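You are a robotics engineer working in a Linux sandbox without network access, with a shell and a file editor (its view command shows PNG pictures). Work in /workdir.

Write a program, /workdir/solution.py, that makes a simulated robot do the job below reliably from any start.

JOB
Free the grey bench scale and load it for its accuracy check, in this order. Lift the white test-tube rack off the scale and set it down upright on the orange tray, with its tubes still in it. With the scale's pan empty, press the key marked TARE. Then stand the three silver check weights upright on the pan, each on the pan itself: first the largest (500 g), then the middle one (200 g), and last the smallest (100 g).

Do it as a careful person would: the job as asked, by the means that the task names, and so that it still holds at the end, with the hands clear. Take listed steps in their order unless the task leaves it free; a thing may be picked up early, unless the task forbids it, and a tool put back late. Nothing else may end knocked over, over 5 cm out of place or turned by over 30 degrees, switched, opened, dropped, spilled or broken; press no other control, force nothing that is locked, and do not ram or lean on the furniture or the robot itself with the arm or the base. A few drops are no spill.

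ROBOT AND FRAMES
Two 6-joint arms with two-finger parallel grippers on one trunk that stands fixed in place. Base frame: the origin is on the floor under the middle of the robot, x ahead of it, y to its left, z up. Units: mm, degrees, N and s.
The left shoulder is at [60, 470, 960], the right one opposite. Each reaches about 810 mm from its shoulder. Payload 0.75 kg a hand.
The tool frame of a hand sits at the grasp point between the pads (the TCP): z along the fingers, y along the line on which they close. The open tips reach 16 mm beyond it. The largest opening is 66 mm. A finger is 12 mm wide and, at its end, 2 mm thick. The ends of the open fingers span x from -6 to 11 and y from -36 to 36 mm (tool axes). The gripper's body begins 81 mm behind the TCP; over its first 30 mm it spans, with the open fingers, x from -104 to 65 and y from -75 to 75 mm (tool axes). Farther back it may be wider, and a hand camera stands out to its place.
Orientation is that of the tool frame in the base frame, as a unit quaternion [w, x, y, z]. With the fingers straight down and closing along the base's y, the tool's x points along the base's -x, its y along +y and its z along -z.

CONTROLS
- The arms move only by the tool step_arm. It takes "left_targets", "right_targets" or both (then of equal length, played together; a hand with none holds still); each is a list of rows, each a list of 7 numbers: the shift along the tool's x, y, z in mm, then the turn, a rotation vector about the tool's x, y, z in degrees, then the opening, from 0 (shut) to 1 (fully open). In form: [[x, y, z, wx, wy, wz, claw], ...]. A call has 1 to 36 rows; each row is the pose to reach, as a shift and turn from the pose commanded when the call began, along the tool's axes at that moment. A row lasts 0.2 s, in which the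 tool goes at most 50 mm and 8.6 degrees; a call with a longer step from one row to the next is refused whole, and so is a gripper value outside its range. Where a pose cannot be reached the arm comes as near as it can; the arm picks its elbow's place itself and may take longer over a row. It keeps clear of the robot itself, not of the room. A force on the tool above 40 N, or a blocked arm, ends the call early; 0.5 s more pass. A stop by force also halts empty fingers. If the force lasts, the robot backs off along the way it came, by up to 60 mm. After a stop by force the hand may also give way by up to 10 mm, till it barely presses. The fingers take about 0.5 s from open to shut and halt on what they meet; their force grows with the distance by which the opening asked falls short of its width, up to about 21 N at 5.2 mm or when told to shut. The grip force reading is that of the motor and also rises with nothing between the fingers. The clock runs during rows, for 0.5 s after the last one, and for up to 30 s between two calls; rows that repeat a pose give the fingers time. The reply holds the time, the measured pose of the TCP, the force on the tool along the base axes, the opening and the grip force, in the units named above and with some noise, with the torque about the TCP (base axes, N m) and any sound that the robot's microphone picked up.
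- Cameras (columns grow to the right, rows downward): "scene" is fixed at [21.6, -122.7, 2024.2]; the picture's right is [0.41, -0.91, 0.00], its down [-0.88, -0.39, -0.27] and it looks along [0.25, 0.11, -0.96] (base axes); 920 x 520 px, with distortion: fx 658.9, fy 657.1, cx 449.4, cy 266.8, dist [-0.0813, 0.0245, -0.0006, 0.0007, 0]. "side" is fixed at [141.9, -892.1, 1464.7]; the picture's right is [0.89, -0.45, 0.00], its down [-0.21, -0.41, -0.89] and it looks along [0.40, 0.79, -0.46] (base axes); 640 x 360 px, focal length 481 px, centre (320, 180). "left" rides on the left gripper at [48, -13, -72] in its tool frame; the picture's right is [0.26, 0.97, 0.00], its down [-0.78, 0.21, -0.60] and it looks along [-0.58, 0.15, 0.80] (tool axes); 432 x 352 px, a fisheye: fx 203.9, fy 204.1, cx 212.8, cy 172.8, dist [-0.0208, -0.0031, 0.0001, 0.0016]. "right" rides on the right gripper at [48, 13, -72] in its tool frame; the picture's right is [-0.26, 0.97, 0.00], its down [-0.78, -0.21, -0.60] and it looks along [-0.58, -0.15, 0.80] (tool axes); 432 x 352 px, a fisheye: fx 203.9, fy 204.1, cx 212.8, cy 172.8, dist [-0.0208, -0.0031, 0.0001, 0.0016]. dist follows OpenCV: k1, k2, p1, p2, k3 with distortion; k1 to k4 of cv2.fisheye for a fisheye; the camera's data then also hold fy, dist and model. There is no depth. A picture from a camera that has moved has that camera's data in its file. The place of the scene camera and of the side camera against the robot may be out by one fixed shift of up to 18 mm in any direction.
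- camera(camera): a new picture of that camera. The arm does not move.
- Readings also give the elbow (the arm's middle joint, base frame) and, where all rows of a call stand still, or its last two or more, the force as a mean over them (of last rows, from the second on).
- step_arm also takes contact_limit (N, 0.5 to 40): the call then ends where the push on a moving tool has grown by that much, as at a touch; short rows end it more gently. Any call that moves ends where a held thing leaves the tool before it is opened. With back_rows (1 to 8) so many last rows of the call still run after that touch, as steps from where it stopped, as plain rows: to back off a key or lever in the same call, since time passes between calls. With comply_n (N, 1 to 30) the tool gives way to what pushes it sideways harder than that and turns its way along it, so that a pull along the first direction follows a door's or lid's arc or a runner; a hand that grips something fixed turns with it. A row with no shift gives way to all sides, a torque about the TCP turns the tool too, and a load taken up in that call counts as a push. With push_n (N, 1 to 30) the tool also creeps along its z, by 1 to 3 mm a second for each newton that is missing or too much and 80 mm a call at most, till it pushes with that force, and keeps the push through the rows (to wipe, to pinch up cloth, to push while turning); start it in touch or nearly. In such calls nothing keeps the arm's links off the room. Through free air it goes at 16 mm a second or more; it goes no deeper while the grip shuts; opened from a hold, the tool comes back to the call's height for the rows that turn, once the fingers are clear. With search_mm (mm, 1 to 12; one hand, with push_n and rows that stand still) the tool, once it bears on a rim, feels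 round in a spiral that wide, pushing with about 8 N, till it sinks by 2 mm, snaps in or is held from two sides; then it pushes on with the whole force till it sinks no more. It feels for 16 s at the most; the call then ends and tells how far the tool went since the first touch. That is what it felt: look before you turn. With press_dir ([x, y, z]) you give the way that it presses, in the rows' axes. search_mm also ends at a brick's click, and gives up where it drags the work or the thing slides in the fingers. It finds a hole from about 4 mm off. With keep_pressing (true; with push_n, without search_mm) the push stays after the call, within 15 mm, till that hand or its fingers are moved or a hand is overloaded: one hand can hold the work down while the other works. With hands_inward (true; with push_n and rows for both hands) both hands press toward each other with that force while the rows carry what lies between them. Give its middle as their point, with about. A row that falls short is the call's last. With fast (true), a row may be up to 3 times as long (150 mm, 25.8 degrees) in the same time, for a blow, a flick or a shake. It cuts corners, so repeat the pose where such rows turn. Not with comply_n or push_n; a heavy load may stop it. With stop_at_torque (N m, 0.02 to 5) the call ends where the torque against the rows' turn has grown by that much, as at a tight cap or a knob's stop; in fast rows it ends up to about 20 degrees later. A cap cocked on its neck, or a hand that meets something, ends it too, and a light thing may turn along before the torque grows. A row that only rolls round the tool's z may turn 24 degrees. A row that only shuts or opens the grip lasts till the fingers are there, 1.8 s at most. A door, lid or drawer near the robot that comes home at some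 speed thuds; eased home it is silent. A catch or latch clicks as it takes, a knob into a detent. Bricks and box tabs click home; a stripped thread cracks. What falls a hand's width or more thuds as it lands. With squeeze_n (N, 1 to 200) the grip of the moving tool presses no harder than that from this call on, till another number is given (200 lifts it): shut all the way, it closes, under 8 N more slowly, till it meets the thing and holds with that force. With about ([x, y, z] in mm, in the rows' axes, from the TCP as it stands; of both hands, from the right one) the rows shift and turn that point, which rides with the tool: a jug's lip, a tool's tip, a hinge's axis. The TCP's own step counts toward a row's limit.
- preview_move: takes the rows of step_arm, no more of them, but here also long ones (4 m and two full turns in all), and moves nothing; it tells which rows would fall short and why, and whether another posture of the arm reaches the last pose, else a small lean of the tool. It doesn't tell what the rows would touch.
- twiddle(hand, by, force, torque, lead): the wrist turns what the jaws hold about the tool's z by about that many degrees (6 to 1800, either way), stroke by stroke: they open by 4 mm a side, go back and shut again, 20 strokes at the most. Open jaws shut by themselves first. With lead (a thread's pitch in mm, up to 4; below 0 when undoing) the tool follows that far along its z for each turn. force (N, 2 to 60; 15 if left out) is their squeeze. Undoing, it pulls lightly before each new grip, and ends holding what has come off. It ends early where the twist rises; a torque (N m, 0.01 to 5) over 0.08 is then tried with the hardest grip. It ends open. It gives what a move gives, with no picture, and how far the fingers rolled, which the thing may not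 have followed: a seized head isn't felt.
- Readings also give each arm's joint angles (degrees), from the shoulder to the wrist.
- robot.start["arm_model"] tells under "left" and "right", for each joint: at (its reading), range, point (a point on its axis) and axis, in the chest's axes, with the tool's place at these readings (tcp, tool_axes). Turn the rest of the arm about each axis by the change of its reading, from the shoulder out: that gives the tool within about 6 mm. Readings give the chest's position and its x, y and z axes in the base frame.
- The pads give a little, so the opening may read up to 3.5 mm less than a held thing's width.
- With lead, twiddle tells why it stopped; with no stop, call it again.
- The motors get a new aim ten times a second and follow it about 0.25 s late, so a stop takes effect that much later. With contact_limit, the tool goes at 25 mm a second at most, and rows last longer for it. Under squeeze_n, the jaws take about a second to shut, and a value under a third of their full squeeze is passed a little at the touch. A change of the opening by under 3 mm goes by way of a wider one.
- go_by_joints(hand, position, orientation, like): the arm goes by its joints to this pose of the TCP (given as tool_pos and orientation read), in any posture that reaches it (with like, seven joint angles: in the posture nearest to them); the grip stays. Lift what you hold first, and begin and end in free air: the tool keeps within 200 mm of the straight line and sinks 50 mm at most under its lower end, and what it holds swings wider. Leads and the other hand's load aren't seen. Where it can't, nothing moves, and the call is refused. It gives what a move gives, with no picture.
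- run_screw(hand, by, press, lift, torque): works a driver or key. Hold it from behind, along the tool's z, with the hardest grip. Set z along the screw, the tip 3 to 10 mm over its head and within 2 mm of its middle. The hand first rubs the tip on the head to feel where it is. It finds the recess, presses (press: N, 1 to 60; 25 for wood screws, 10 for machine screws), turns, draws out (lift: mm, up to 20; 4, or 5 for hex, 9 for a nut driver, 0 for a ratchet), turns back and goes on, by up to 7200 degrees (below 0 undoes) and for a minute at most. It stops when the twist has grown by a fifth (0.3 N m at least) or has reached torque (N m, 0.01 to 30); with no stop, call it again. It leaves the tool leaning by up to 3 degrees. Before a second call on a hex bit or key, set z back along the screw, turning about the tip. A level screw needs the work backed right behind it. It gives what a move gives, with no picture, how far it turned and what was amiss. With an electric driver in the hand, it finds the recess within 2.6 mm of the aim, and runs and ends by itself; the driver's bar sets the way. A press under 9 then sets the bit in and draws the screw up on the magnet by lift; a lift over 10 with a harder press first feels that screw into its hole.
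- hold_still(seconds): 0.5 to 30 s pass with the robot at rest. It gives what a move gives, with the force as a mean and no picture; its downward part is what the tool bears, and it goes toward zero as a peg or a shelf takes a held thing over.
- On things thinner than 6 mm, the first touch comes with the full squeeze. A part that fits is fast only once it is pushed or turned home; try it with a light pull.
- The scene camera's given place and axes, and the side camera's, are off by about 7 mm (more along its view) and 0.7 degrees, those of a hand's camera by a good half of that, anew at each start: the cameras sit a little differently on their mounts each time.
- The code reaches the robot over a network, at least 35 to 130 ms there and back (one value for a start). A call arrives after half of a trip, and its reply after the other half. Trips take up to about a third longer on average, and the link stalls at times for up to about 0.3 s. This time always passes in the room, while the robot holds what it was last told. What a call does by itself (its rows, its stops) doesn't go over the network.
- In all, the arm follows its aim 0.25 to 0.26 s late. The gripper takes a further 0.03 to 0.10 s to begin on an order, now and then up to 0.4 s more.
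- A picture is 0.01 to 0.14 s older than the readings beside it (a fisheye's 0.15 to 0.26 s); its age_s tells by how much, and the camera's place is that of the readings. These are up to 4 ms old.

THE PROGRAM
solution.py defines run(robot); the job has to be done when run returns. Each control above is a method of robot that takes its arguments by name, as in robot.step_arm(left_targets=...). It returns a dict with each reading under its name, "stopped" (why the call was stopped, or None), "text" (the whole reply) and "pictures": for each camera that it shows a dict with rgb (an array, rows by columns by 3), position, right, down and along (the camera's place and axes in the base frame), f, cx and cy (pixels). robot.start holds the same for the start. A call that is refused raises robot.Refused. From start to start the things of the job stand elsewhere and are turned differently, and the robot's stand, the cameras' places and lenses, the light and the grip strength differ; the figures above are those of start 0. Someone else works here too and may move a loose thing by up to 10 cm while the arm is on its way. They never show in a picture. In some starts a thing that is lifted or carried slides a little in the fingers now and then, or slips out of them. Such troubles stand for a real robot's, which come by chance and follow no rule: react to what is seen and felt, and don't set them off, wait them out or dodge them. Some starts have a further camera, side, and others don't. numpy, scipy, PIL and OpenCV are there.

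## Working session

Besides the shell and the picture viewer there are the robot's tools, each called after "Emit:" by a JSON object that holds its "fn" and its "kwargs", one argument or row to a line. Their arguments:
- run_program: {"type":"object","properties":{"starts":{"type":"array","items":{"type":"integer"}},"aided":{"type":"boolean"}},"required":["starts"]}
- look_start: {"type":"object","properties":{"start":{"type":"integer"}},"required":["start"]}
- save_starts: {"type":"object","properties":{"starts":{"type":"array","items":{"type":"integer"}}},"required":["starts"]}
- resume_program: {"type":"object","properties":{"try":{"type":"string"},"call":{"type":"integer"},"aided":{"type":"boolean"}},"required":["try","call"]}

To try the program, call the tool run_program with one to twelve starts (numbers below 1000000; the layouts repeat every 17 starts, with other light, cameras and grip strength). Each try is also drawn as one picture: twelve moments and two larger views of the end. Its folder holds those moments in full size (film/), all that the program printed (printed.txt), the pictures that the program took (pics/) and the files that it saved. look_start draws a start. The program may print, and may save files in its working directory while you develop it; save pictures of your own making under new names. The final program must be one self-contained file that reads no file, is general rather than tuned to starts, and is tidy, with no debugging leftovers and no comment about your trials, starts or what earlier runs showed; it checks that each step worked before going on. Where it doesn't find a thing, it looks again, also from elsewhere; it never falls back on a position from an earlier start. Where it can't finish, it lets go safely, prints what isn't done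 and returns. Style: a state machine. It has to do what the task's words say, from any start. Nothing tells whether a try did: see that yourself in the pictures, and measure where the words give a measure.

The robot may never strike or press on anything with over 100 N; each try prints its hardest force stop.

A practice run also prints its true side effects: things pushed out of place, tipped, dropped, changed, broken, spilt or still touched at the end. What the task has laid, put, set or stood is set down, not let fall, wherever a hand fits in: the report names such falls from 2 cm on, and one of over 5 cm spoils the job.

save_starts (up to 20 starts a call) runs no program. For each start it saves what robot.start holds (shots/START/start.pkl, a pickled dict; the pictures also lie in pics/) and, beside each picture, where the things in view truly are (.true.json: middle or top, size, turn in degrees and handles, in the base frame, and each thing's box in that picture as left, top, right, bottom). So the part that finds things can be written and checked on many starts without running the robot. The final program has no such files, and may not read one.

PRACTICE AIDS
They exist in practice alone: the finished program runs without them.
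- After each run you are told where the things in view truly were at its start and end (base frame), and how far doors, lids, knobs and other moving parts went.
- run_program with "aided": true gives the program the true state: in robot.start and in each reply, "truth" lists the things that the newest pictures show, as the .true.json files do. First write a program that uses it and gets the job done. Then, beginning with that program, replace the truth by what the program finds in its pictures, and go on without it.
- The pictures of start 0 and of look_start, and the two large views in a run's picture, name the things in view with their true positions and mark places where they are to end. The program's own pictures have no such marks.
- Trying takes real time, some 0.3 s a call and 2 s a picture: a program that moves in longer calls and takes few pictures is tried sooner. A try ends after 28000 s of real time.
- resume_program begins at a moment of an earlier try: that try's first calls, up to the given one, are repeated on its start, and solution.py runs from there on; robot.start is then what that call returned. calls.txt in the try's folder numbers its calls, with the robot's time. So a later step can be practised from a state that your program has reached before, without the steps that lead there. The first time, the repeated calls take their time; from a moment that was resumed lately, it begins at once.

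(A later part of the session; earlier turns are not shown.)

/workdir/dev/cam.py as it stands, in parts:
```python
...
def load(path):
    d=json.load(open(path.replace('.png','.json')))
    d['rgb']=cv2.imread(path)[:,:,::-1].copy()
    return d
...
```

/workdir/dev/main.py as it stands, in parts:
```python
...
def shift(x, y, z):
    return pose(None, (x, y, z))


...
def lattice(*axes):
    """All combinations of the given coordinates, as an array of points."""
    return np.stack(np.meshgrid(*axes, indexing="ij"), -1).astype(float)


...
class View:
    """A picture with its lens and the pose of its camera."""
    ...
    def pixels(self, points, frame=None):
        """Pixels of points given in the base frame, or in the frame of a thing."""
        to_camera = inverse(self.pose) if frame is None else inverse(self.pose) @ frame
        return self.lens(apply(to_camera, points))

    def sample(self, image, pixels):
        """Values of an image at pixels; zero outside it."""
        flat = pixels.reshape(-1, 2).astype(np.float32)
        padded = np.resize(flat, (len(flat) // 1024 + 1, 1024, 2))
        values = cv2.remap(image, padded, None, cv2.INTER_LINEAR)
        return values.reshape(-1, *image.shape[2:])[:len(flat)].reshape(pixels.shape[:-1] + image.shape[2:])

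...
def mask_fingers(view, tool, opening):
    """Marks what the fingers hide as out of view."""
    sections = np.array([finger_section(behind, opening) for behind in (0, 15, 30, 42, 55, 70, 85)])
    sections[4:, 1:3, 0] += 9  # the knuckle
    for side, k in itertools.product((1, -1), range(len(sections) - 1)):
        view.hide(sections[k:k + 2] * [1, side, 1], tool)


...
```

```bash
cd /workdir; cat dev/aided.py dev/green.py dev/rect.py dev/mont.py dev/cam.py dev/t_plan.py
```

```text
"""first aided version: truth for tray, key and weights; collects pictures"""
import sys,time,pickle; sys.path.insert(0,'/workdir/dev')
from main import *
np.set_printoptions(precision=1,suppress=True,linewidth=200)
LOG=[]; TH={}
class Rob:
    def __init__(s,r): s.r=r; s.start=r.start; s.note(r.start); s.n=0
    def note(s,rep):
        for t in rep.get('truth') or []: TH[t['name']]=t
    def step_arm(s,**k):
        r=s.r.step_arm(**k); s.n+=1; s.last=r
        for line in r['text'].split('\n'):
            if 'stopped' not in line and any(w in line.lower() for w in ('sound','heard','click','beep','thud','short','left the')): print('   !',line[:200])
        return r
    def camera(s,**k):
        r=s.r.camera(**k); s.n+=1; s.note(r); s.pic=r['pictures'][k['camera']]; return r
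def run(robot):
    try: go(Rob(robot))
    except Trouble as e: print('TROUBLE',e)
    pickle.dump(LOG,open('log.pkl','wb'))
def go(rb):
    link=Link(rb); hands=[Hand(link,n) for n in ('left','right')]; room=Room()
    def look(h,tag):
        v=h.look(); LOG.append(dict(tag=tag,hand=h.name,pic=rb.pic,pose=v.pose,tool=h.tool,width=h.width,truth=dict(TH),n=rb.n,learned=len(h.sightings))); return v
    def scene(tag):
        rb.camera(camera='scene'); LOG.append(dict(tag=tag,hand=None,pic=rb.pic,truth=dict(TH),n=rb.n)); upd()
    def upd():
        room.pan=shift(*TH['scale pan']['top']); t=TH['orange tray']; room.tray=level(*t['centre'][:2],TRAY_RIM,t['yaw'])
        t=TH['test-tube rack']; room.rack=level(*t['centre'][:2],t['foot_top_z'][1],wrap(t['yaw'],180))
        for s in WEIGHTS:
            if s+' check weight' in TH: t=TH[s+' check weight']; room.weights[s]=shift(*t['centre'][:2],t['foot_top_z'][0])
        room.front=room.pan[0,3]-(262 if room.pan[0,3]==511 else 182)
    def travel(h,goal,load=np.zeros((0,3)),without=(),speed=200,extra=[]):
        solids=(room.solids(without) if room.pan is not None else [])+extra
        h.follow(route(h,goal,np.r_[hand_points(h.width),load],solids),speed)
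    def park(h,extra=[]): travel(h,from_polar(h,np.array([280,85*np.sign(h.shoulder[1]),1170,0,15.])),extra=extra)
    def vantage(h,tool):
        c=from_polar(h,polar(h,tool)+np.arange(10)[:,None]*[-10,0,0,0,2]); return c[np.argmin(strain(h,c)+np.arange(10)*0.5)]
    def body(h): return [block_planes(h.tool,*b) for b in HAND_BLOCKS]+[block_planes(h.tool,(-25,-60,-81),(25,60,15))]
    for h in hands: park(h)
    scene('scene0')
    def see(h,lean,rise,tag,other=None):
        v=look(h,tag)
        if other:
            for b in HAND_BLOCKS+[((-25,-55,-81),(25,55,15))]: v.hide(block_points(*b),other.tool,5)
        R,score,lead=locate_rack(v,room.rack,lean,rise); return R,score,lead
    giver=None
    for h,G,dest in plan_rack(hands,room):
        known=room.rack; ex=body(giver) if giver else []
        h.grip(PINCH_OPENING)
        travel(h,vantage(h,shift(0,0,90)@room.rack@G@shift(20,0,0)),extra=ex)
        for z,lean,rise in ((55,7.5,24),(25,3,9),(6,3,9),(-4,1.5,6),(-PINCH_DEPTH,1.5,6)):
            R,score,lead=see(h,lean,rise,'rack',giver); room.rack=h.learn(f'rack{z}',R,giver.tool@held if giver else known,[4,4,2,.8,.8,1.2]) if z>20 else R
            0 and print(h.name,'rack',twist(room.rack),round(score),round(lead,1),'rel',twist(inverse(room.rack@G)@h.tool))
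            if z>-10: h.settle(room.rack@shift(0,0,z)@G,1.0 if z<20 else 3,40)
            else: h.move(room.rack@shift(0,0,z)@G,30)
        0
        h.grip(0,4)
        if giver:
            giver.grip(PINCH_OPENING); giver.move(shift(0,0,35)@giver.tool,50); giver.move(vantage(giver,shift(0,0,45)@giver.tool)); park(giver,body(h))
        else:
            room.rack=shift(0,0,22)@room.rack; T=shift(0,0,22)@h.tool; h.settle(T,2,40)
        R,score,lead=see(h,3,9,'held'); held=inverse(h.tool)@R; 0 and print('held',twist(R),round(score),round(lead,1),h.width,twist(inverse(R@G)@h.tool))
        load=apply(held,block_points(*RACK_BLOCK,40))
        print(h.name,'grip',twist(inverse(R@G)@h.tool),h.width)
        if dest[2,3]>1000:
            travel(h,dest@inverse(held),load,('rack','pan'),100); h.settle(dest@inverse(held),2); room.rack=dest
            R,score,lead=see(h,3,9,'held'); room.rack=R; print('meeting',twist(R),round(score),h.width); giver=h
        else:
            t=TH['orange tray']; n=level(*t['centre'][:2],TRAY_RIM,t['yaw']); dest=n@inverse(room.tray)@dest; room.tray=n
            travel(h,shift(0,0,45)@dest@inverse(held),load,('rack',),100); room.rack=h.tool@held
            R,score,lead=see(h,3,9,'overtray'); held=inverse(h.tool)@R; print('over',twist(R),round(score),h.width)
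            rb.camera(camera='scene'); LOG.append(dict(tag='scene_over',hand=None,pic=rb.pic,truth=dict(TH),n=rb.n))
            h.settle(shift(0,0,18)@dest@inverse(held),2); look(h,'overtray'); e=np.array(TH['test-tube rack']['centre'])+[0,0,35]-(h.tool@held)[:3,3]; print('err',e); dest=shift(*-e)@dest
            h.move(dest@inverse(held),30); print('felt',h.feel([0,0,-1],21),twist(h.tool@held))
            h.grip(PINCH_OPENING); h.move(shift(0,0,35)@h.tool,50); h.move(shift(0,0,50)@h.tool); look(h,'rackset'); room.rack=dest; park(h)
    scene('scene1')
    h,G=plan_key(hands,room); K=room.pan@KEY
    travel(h,standing_off(K@G)); look(h,'key'); h.grip(0); h.settle(K@shift(0,0,25)@G); look(h,'key'); h.settle(K@shift(0,0,8)@G); look(h,'key')
    for k in range(7):
        h.move(shift(*-3*K[:3,2])@h.tool,20)
        if 'click' in rb.last['text']: print('click at',twist(inverse(K)@h.tool@inverse(G))[:3],rb.last[h.name+'_force'],[k for k in rb.last if 'left' not in k and 'right' not in k]); break
    h.move(standing_off(K@G)); h.grip(66); park(h)
    sizes=list(WEIGHTS)
    for i,size in enumerate(sizes):
      for attempt in range(2):
        h,T,P=plan_weight(hands,room,size,reserve(hands,room,sizes[i+1:])); d,ht=WEIGHTS[size]; tw=lambda:TH[size+' check weight']
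        h.grip(d+PLAY); travel(h,standing_off(T)); h.settle(standing_off(T),3); look(h,'w_'+size)
        if np.linalg.norm(tw()['centre'][:2]-room.weights[size][:2,3])>3: print('moved',size,room.weights[size][:2,3],tw()['centre']); upd(); continue
        h.settle(T@shift(0,0,-35),2); look(h,'w_'+size); h.settle(T); look(h,'w_'+size)
        h.grip(0,4); w0=h.width; held=inverse(h.tool)@room.weights[size]
        try:
            h.move(shift(0,0,18)@T,40); h.move(standing_off(T),60); look(h,'h_'+size)
            travel(h,standing_off(P),apply(held,block_points(*weight_block(size))),(size,),120)
            h.settle(shift(0,0,25)@P,2); look(h,'h_'+size); print('  in hand',np.array(tw()['centre'])-apply(h.tool@held,[0,0,ht/2]),tw()['tilt']); h.move(shift(0,0,3)@P,30); f=h.feel([0,0,-1],21)
        except Trouble as e:
            print(e); h.grip(d+PLAY); h.move(standing_off(h.tool)); look(h,'lost_'+size); park(h); scene('scene_lost'); print(tw())
            if tw()['tilt']>10: return
            continue
        print(size,h.name,polar(h,T)[3:],'width',w0,h.width,f,twist(h.tool@held)[:3]); room.weights[size]=shift(*(h.tool@held)[:3,3])
        h.grip(d+PLAY); h.move(h.tool@shift(0,0,-35),60); h.move(standing_off(P)); look(h,'p_'+size); park(h); scene('scene_'+size); break
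    print('calls',rb.n)
import sys; sys.path.insert(0,'dev')
from main import *
import pickle,json
def rays(v,px):
    from scipy.optimize import least_squares
    r=least_squares(lambda a:v.lens(np.r_[a,1.0])-px,[0,0]).x
    return v.pose[:3,3],unit(v.pose[:3,:3]@np.r_[r,1])
def truth(s):
    th={}
    for c in ['scene','right','left','side']:
        for t in json.load(open(f'shots/{s}/pics/000_{c}.true.json'))['things']: th[t['name']]=t
    return th
if __name__=='__main__':
  for s in range(17):
    st=pickle.load(open(f'shots/{s}/start.pkl','rb')); th=truth(s); pan=np.array(th['scale pan']['top'])
    out=[]
    for cam in ['scene','side']:
        v=View(st['pictures'][cam]); hsv=cv2.cvtColor(st['pictures'][cam]['rgb'],cv2.COLOR_RGB2HSV)
        m=((hsv[...,0]>60)&(hsv[...,0]<85)&(hsv[...,1]>110)&(hsv[...,2]>60)).astype(np.uint8)
        n,l,stt,c=cv2.connectedComponentsWithStats(m)
        r=[]
        for k in range(1,n):
            if stt[k,4]>12:
                o,d=rays(v,c[k]); p=o+d*(1050-o[2])/d[2]
                r.append(((p-pan)[:2].round().tolist(),int(stt[k,4])))
        out.append(r[:4])
    print(s,pan,out)
import sys; sys.path.insert(0,'dev')
from main import *
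from green import truth
import pickle
def rectify(v,c,z,half=(330,620),k=1.0):
    pts=lattice(np.arange(half[0],-half[0],-k)+c[0],np.arange(half[1],-half[1],-k)+c[1],[z])[:,:,0]
    return v.sample(v.rgb,v.pixels(pts)).clip(0,255).astype(np.uint8)
if __name__=='__main__':
    ims=[]
    for s in map(int,sys.argv[1:]):
        st=pickle.load(open(f'shots/{s}/start.pkl','rb')); th=truth(s); pan=np.array(th['scale pan']['top'])
        im=rectify(View(st['pictures']['scene']),pan+[50,0,0],850,(330,480),1.5)[:,:,::-1].copy()
        for x in (200,):
            cv2.line(im,(0,int((380-x)/1.5)),(640,int((380-x)/1.5)),(0,0,255),1)
        for y in range(-400,401,100): cv2.line(im,(int((480-y)/1.5),0),(int((480-y)/1.5),10),(0,255,255),1)
        cv2.putText(im,f'{s} {pan}',(5,430),0,.6,(0,255,255),2)
        ims.append(im)
    cv2.imwrite('dev/a.png',np.vstack([np.hstack(ims[i:i+3]) for i in range(0,len(ims),3)]))
import sys
from PIL import Image, ImageDraw
def mont(files,out,cols=3,w=600):
    ims=[Image.open(f).convert('RGB') for f in files]
    ims=[i.resize((w,int(i.height*w/i.width)),Image.LANCZOS) for i in ims]
    h=max(i.height for i in ims); rows=(len(ims)+cols-1)//cols
    im=Image.new('RGB',(w*min(cols,len(ims)),h*rows))
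    for k,i in enumerate(ims):
        ImageDraw.Draw(i).text((3,3),files[k].split('/')[-1],fill=(255,255,0))
        im.paste(i,((k%cols)*w,(k//cols)*h))
    im.save(out)
if __name__=='__main__':
    mont(sys.argv[3:],'/workdir/dev/a.png',int(sys.argv[1]),int(sys.argv[2]))
import json, numpy as np, cv2
from scipy.spatial.transform import Rotation as Rot
def load(path):
    d=json.load(open(path.replace('.png','.json')))
    d['rgb']=cv2.imread(path)[:,:,::-1].copy()
    return d
def pose(p):
    return np.array([p['right'],p['down'],p['along']],float).T, np.array(p['position'],float)
def projc(p,X):
    x,y,z=X[...,0],X[...,1],X[...,2]
    d=p.get('dist',[0]*5)
    if p.get('model')=='fisheye':
        r=np.hypot(x,y)+1e-9; t=np.arctan2(r,z); t2=t*t
        s=t*(1+t2*(d[0]+t2*(d[1]+t2*(d[2]+t2*d[3]))))/r; u,v=x*s,y*s
    else:
        a,b=x/z,y/z; r2=a*a+b*b; s=1+r2*(d[0]+r2*(d[1]+r2*d[4]))
        u=a*s+2*d[2]*a*b+d[3]*(r2+2*a*a); v=b*s+d[2]*(r2+2*b*b)+2*d[3]*a*b
    return np.stack([p['f']*u+p['cx'],p.get('fy',p['f'])*v+p['cy']],-1)
def proj(p,X,R=None,t=None):
    if R is None: R,t=pose(p)
    return projc(p,(np.asarray(X,float)-t)@R)
def zoom(path,box,k,out,grid=10):
    im=cv2.imread(path); x0,y0,x1,y1=box
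    c=cv2.resize(im[y0:y1,x0:x1],None,fx=k,fy=k,interpolation=cv2.INTER_CUBIC)
    for x in range((x0//grid+1)*grid,x1,grid):
        X=int((x-x0+.5)*k); cv2.line(c,(X,0),(X,8),(0,255,255),1)
        if x%(2*grid)==0: cv2.putText(c,str(x),(X-12,22),0,.45,(0,0,255),1)
    for y in range((y0//grid+1)*grid,y1,grid):
        Y=int((y-y0+.5)*k); cv2.line(c,(0,Y),(8,Y),(0,255,255),1)
        if y%(2*grid)==0: cv2.putText(c,str(y),(10,Y+4),0,.45,(0,0,255),1)
    cv2.imwrite(out,c); return c
import sys,time; sys.path.insert(0,'/workdir/dev')
from main import *
from green import truth
import pickle
np.set_printoptions(precision=0,suppress=True,linewidth=200)
class R: pass
def room_of(th,front=None):
    r=Room(); r.pan=shift(*th['scale pan']['top']); t=th['orange tray']; r.tray=level(*t['centre'][:2],TRAY_RIM,t['yaw'])
    t=th['test-tube rack']; r.rack=level(*t['centre'][:2],t['foot_top_z'][1],wrap(t['yaw'],180))
    r.weights={s:shift(*th[s+' check weight']['centre'][:2],th[s+' check weight']['foot_top_z'][0]) for s in WEIGHTS}
    r.front=r.pan[0,3]-(262 if r.pan[0,3]==511 else 182)
    return r
if __name__=='__main__':
  for s in map(int,sys.argv[1:]):
    rb=R(); rb.start=pickle.load(open(f'shots/{s}/start.pkl','rb')); room=room_of(truth(s))
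    hands=[Hand(Link(rb),n) for n in ('left','right')]
    t0=time.time(); out=[]
    try:
        legs=plan_rack(hands,room)
        out.append(''); room.rack=legs[-1][2]
        h,g=plan_key(hands,room); out.append(f"key {h.name[0]} {polar(h,room.pan@KEY@g)[3:]}")
        for i,size in enumerate(WEIGHTS):
            h,t,p=plan_weight(hands,room,size,reserve(hands,room,list(WEIGHTS)[i+1:]))
            near,c=[crowding(h,approach(x),hand_points(WEIGHTS[size][0]+PLAY),room.solids((size,'bench','pan')),25)[1].min() for x in (t,p)]
            room.weights[size]=p@inverse(t)@room.weights[size]
            out.append(f"{size[0]} {h.name[0]} {polar(h,t)[3:]} d{near:.0f} ->{(room.weights[size]-room.pan)[:2,3]}{polar(h,p)[3]:.0f} d{c:.0f}")
    except Trouble as e: out.append(str(e))
    print(s,' | '.join(out),f'{time.time()-t0:.1f}s')
```

```bash
cd /workdir; ls runs/011_start0 runs/011_start0/pics | head -40; python3 - <<'E'
import pickle,cv2,numpy as np
ims=[]
for s in (0,4,10,13):
    L=pickle.load(open(f'runs/011_start{s}/log.pkl','rb'))
    e=[e for e in L if e['tag']=='scene0'][0]
    ims.append(e['pic']['rgb'][:,:,::-1])
    if s==0: print([e['tag'] for e in L]); print(list(e['truth']))
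cv2.imwrite('dev/a.png',np.vstack([np.hstack(ims[:2]),np.hstack(ims[2:])]))
E
```

```text
runs/011_start0:
calls.txt
film
film.png
log.pkl
pics
printed.txt
solution.py

runs/011_start0/pics:
000_left.json
000_left.png
000_right.json
000_right.png
000_scene.json
000_scene.png
000_side.json
000_side.png
005_scene.json
005_scene.png
009_right.json
009_right.png
012_right.json
012_right.png
016_right.json
016_right.png
018_right.json
018_right.png
022_right.json
022_right.png
028_right.json
028_right.png
032_right.json
032_right.png
036_left.json
036_left.png
038_left.json
038_left.png
042_left.json
042_left.png
['scene0', 'rack', 'rack', 'rack', 'rack', 'rack', 'held', 'held', 'rack', 'rack', 'rack', 'rack', 'rack', 'held', 'overtray', 'scene_over', 'overtray', 'rackset', 'scene1', 'key', 'key', 'key', 'w_large', 'w_large', 'w_large', 'h_large', 'h_large', 'p_large', 'scene_large', 'w_middle', 'w_middle', 'w_middle', 'h_middle', 'h_middle', 'p_middle', 'scene_middle', 'w_small', 'w_small', 'w_small', 'h_small', 'h_small', 'p_small', 'scene_small']
['test-tube rack', 'orange tray', 'tare key', 'large check weight', 'scale pan', 'middle check weight', 'small check weight', 'tube cap', 'empty tube', 'waste tube', 'balance tube']
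```

View /workdir/dev/a.png

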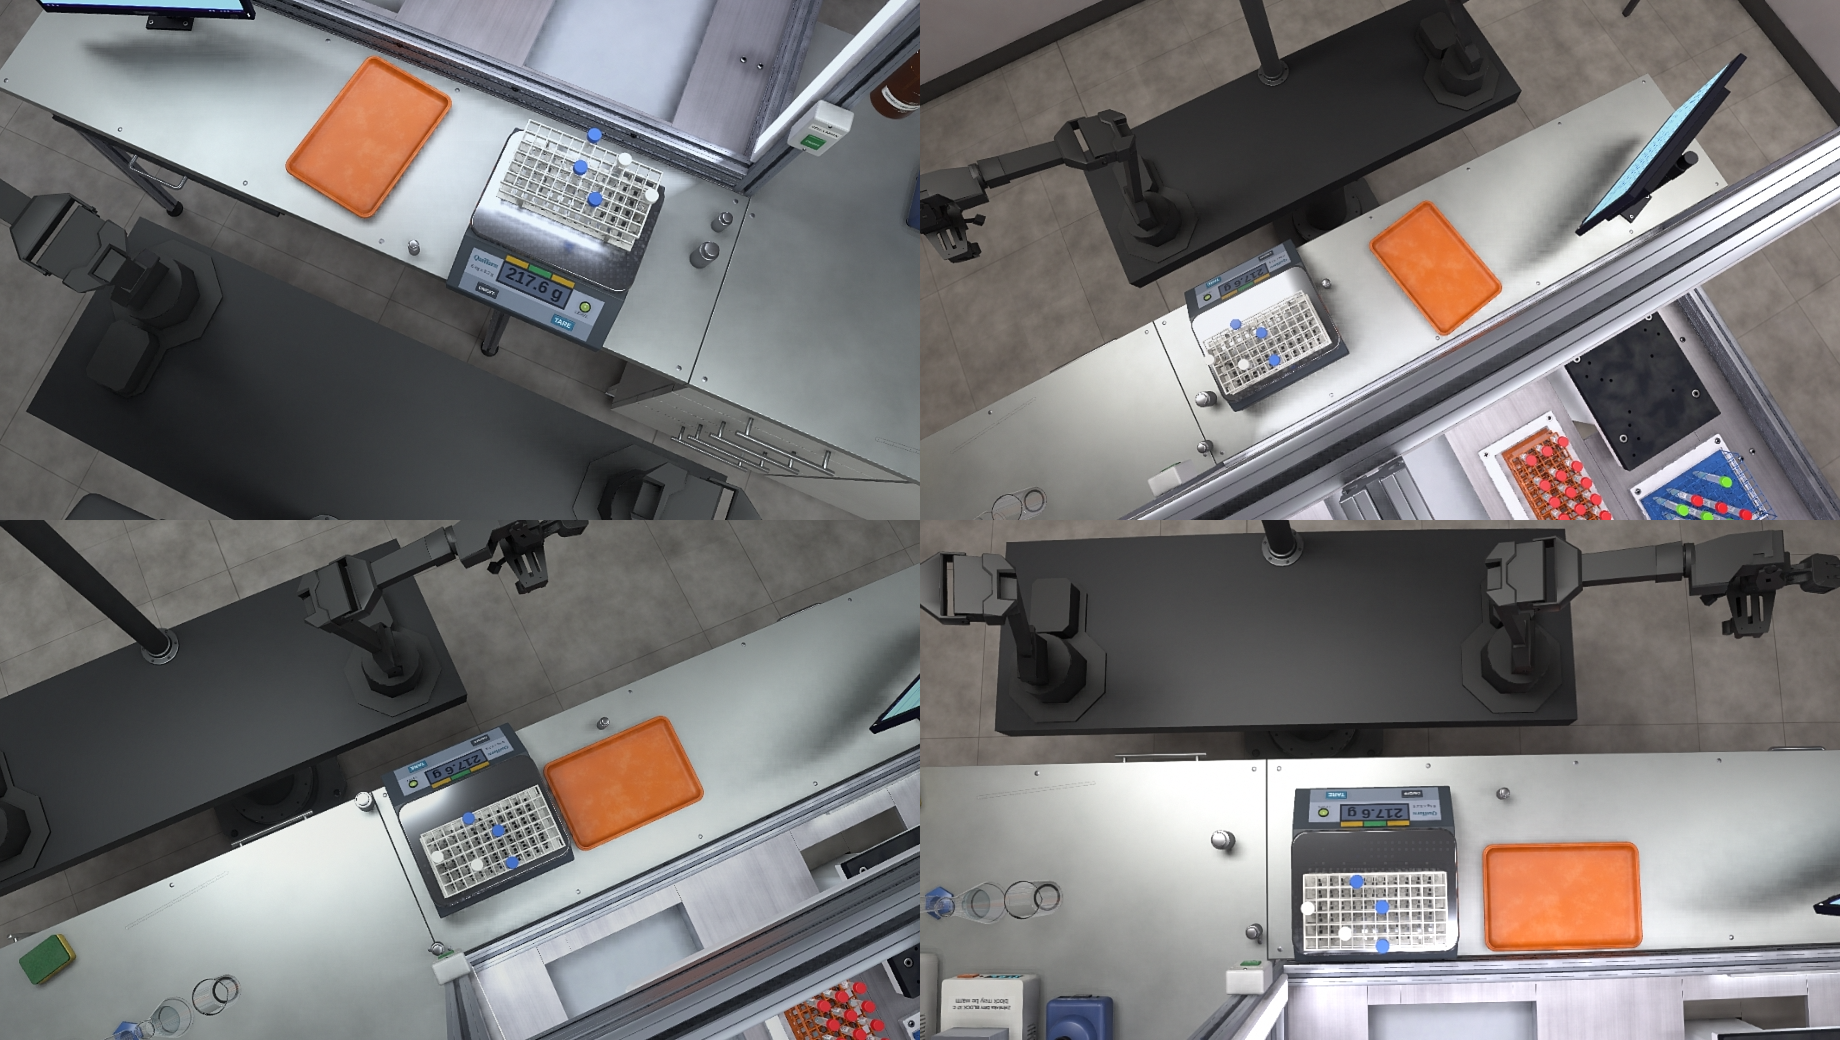

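```bash
cd /workdir; cat > dev/logs.py <<'E'
import sys,pickle,glob; sys.path.insert(0,'/workdir/dev')
from main import *
np.set_printoptions(precision=1,suppress=True,linewidth=200)
def logs(pattern):
    for f in sorted(glob.glob(f'/workdir/runs/{pattern}/log.pkl')):
        for e in pickle.load(open(f,'rb')):
            e['run']=f.split('/')[-2]; yield e
def view_of(e):
    if e['hand'] is None: return View(e['pic'])
    v=View(e['pic'],e['pose']); mask_fingers(v,e['tool'],e['width']); return v
def crop(v,c,half,k):
    g=lattice(np.arange(-half[1],half[1],1/k)+c[1],np.arange(-half[0],half[0],1/k)+c[0])[...,::-1]
    return cv2.remap(v.rgb,g.astype(np.float32),None,cv2.INTER_CUBIC).clip(0,255).astype(np.uint8)[:,:,::-1].copy()
def draw(im,px,c,half,k,col=(0,0,255),r=1):
    for p in px.reshape(-1,2): cv2.circle(im,tuple(int(a) for a in np.round((p-c+half)*k)),r,col,-1)
def sheet(ims,cols,out='/workdir/dev/a.png'):
    ims=ims+[ims[0]*0]*(-len(ims)%cols)
    cv2.imwrite(out,np.vstack([np.hstack(ims[i:i+cols]) for i in range(0,len(ims),cols)]))
E
python3 - <<'E'
import sys; sys.path.insert(0,'dev')
from logs import *
ims=[]
for run in ('011_start0','011_start4','011_start10'):
  L=[e for e in logs(run) if e['tag'].startswith('w_')]
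  for e in L[-9:][0::3]+L[-9:][1::3]:
    v=view_of(e); t=e['truth'][e['tag'][2:]+' check weight']; c=v.pixels(np.array(t['centre']))
    ims.append(crop(v,c,(50,55),3))
sheet(ims,6)
E
```

```text
(no output)
```

View /workdir/dev/a.png

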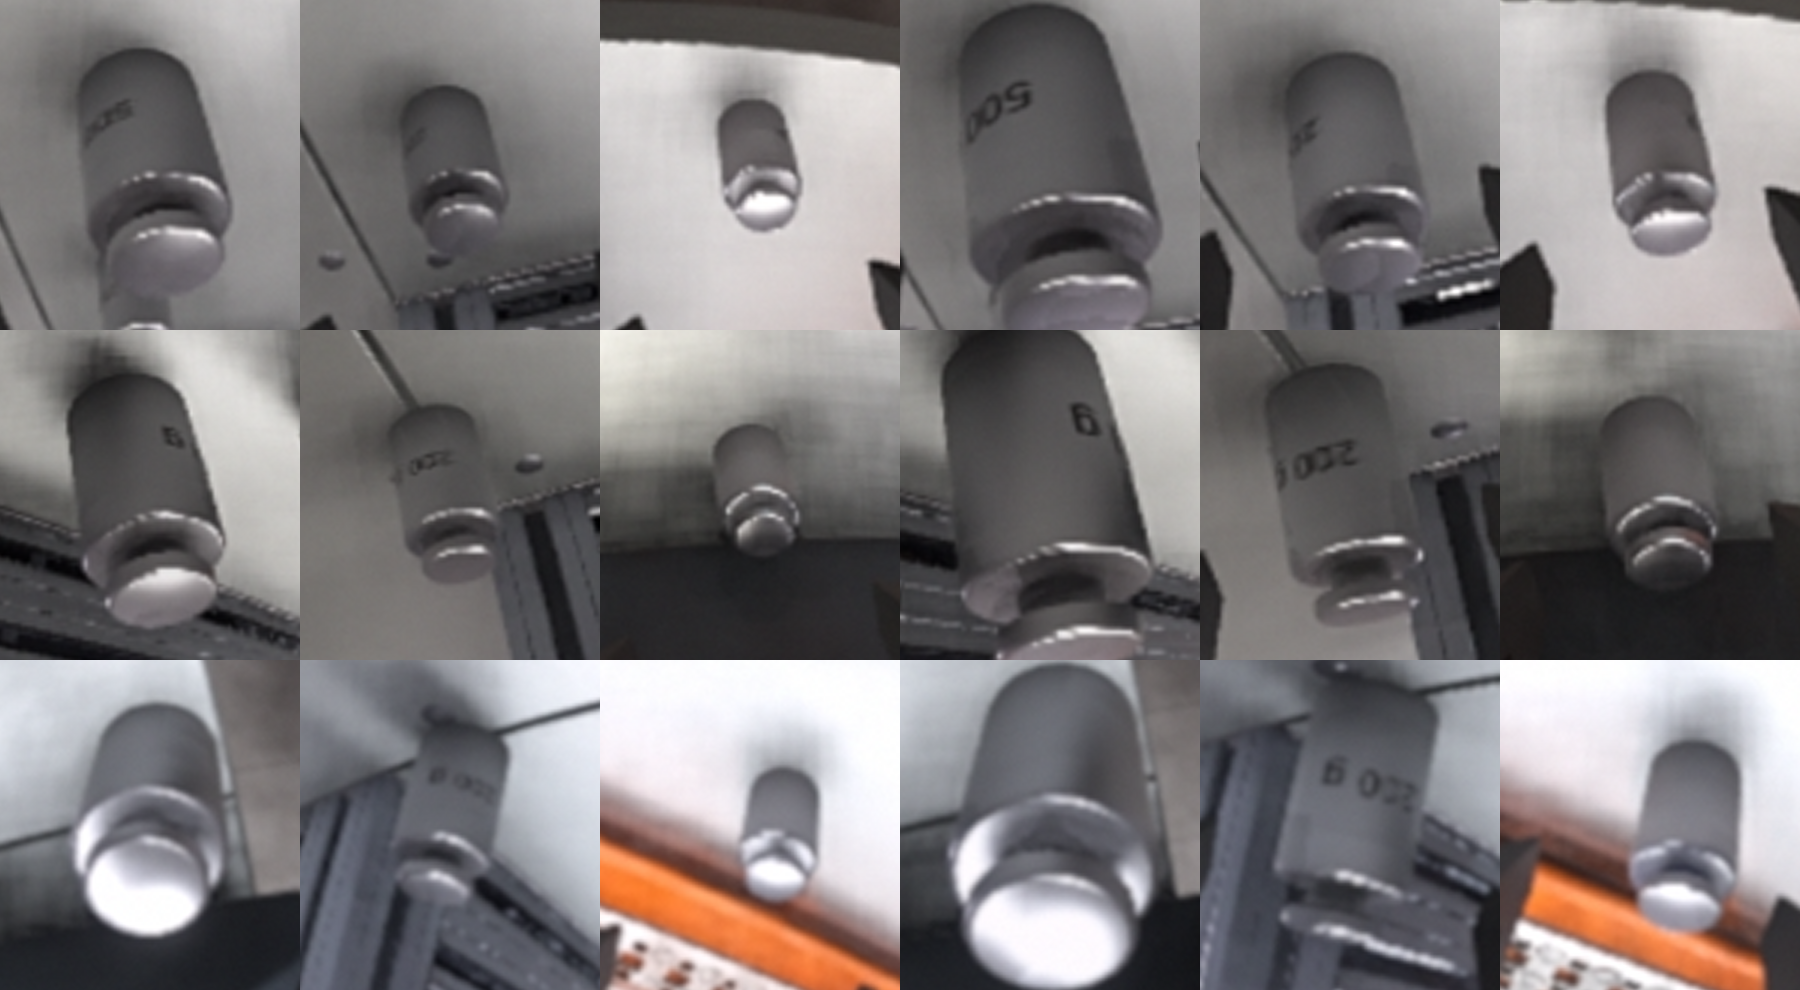

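```bash
cd /workdir; python3 - <<'E'
import sys; sys.path.insert(0,'dev')
from logs import *
ims=[]
for run in ('011_start0','011_start4','011_start10'):
  for e in [e for e in logs(run) if e['tag'] in('key',)][::2]+[e for e in logs(run) if e['tag'] in('overtray',)]:
    ims.append(e['pic']['rgb'][:,:,::-1])
sheet(ims,4)
E
```

```text
(no output)
```

View /workdir/dev/a.png

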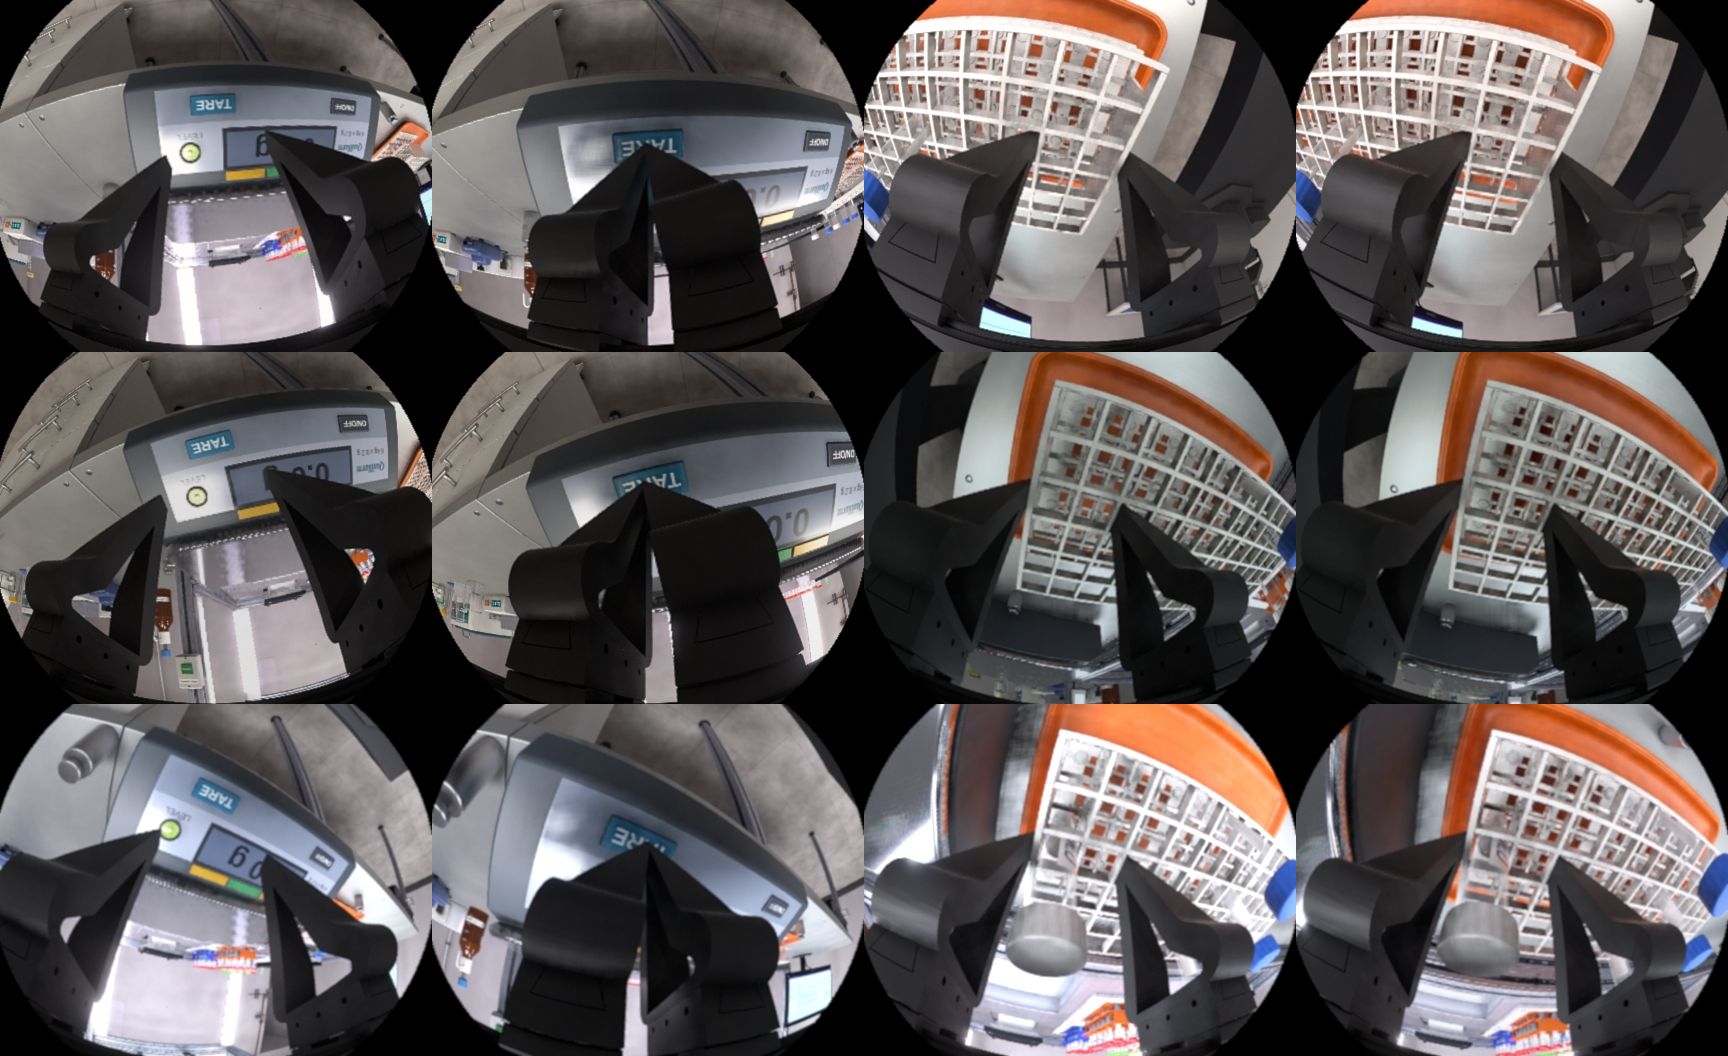

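```bash
cd /workdir; python3 - <<'E'
import sys; sys.path.insert(0,'dev')
from logs import *
ims=[]
for run,tag in (('011_start0','key'),('011_start9','key'),('011_start0','scene0'),('011_start13','scene0')):
    e=[e for e in logs(run) if e['tag']==tag][0]; v=view_of(e)
    t=e['truth']; 
    if not ims: print({k:x for k,x in t['tare key'].items()},{k:x for k,x in t['scale pan'].items()})
    K=shift(*t['scale pan']['top'])@KEY
    k=2.6
    pts=lattice(np.arange(100,-50,-1/k),np.arange(240,-100,-1/k),[0])[:,:,0]
    im=v.sample(v.rgb,v.pixels(pts,K)).clip(0,255).astype(np.uint8)[:,:,::-1].copy()
    for x in range(-40,100,20): cv2.line(im,(0,int((100-x)*k)),(10,int((100-x)*k)),(0,255,255)); cv2.putText(im,str(x),(12,int((100-x)*k)+4),0,.4,(0,255,255))
    for y in range(-80,240,20): cv2.line(im,(int((240-y)*k),0),(int((240-y)*k),10),(0,255,255)); cv2.putText(im,str(y),(int((240-y)*k)-10,22),0,.4,(0,255,255))
    ims.append(im)
sheet(ims,2)
E
```

```text
{'name': 'tare key', 'centre': [300.0, -227.0, 902.0], 'handles': [[299.0, -227.0, 904.0]], 'moves': 'slides', 'axis': [0.57, 0.0, -0.82], 'now': -0.0, 'shut_open': [0.0, 2.0]} {'name': 'scale pan', 'top': [480.0, -158.0, 961.0], 'size': [280.0, 210.0], 'yaw': -90.0}
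```

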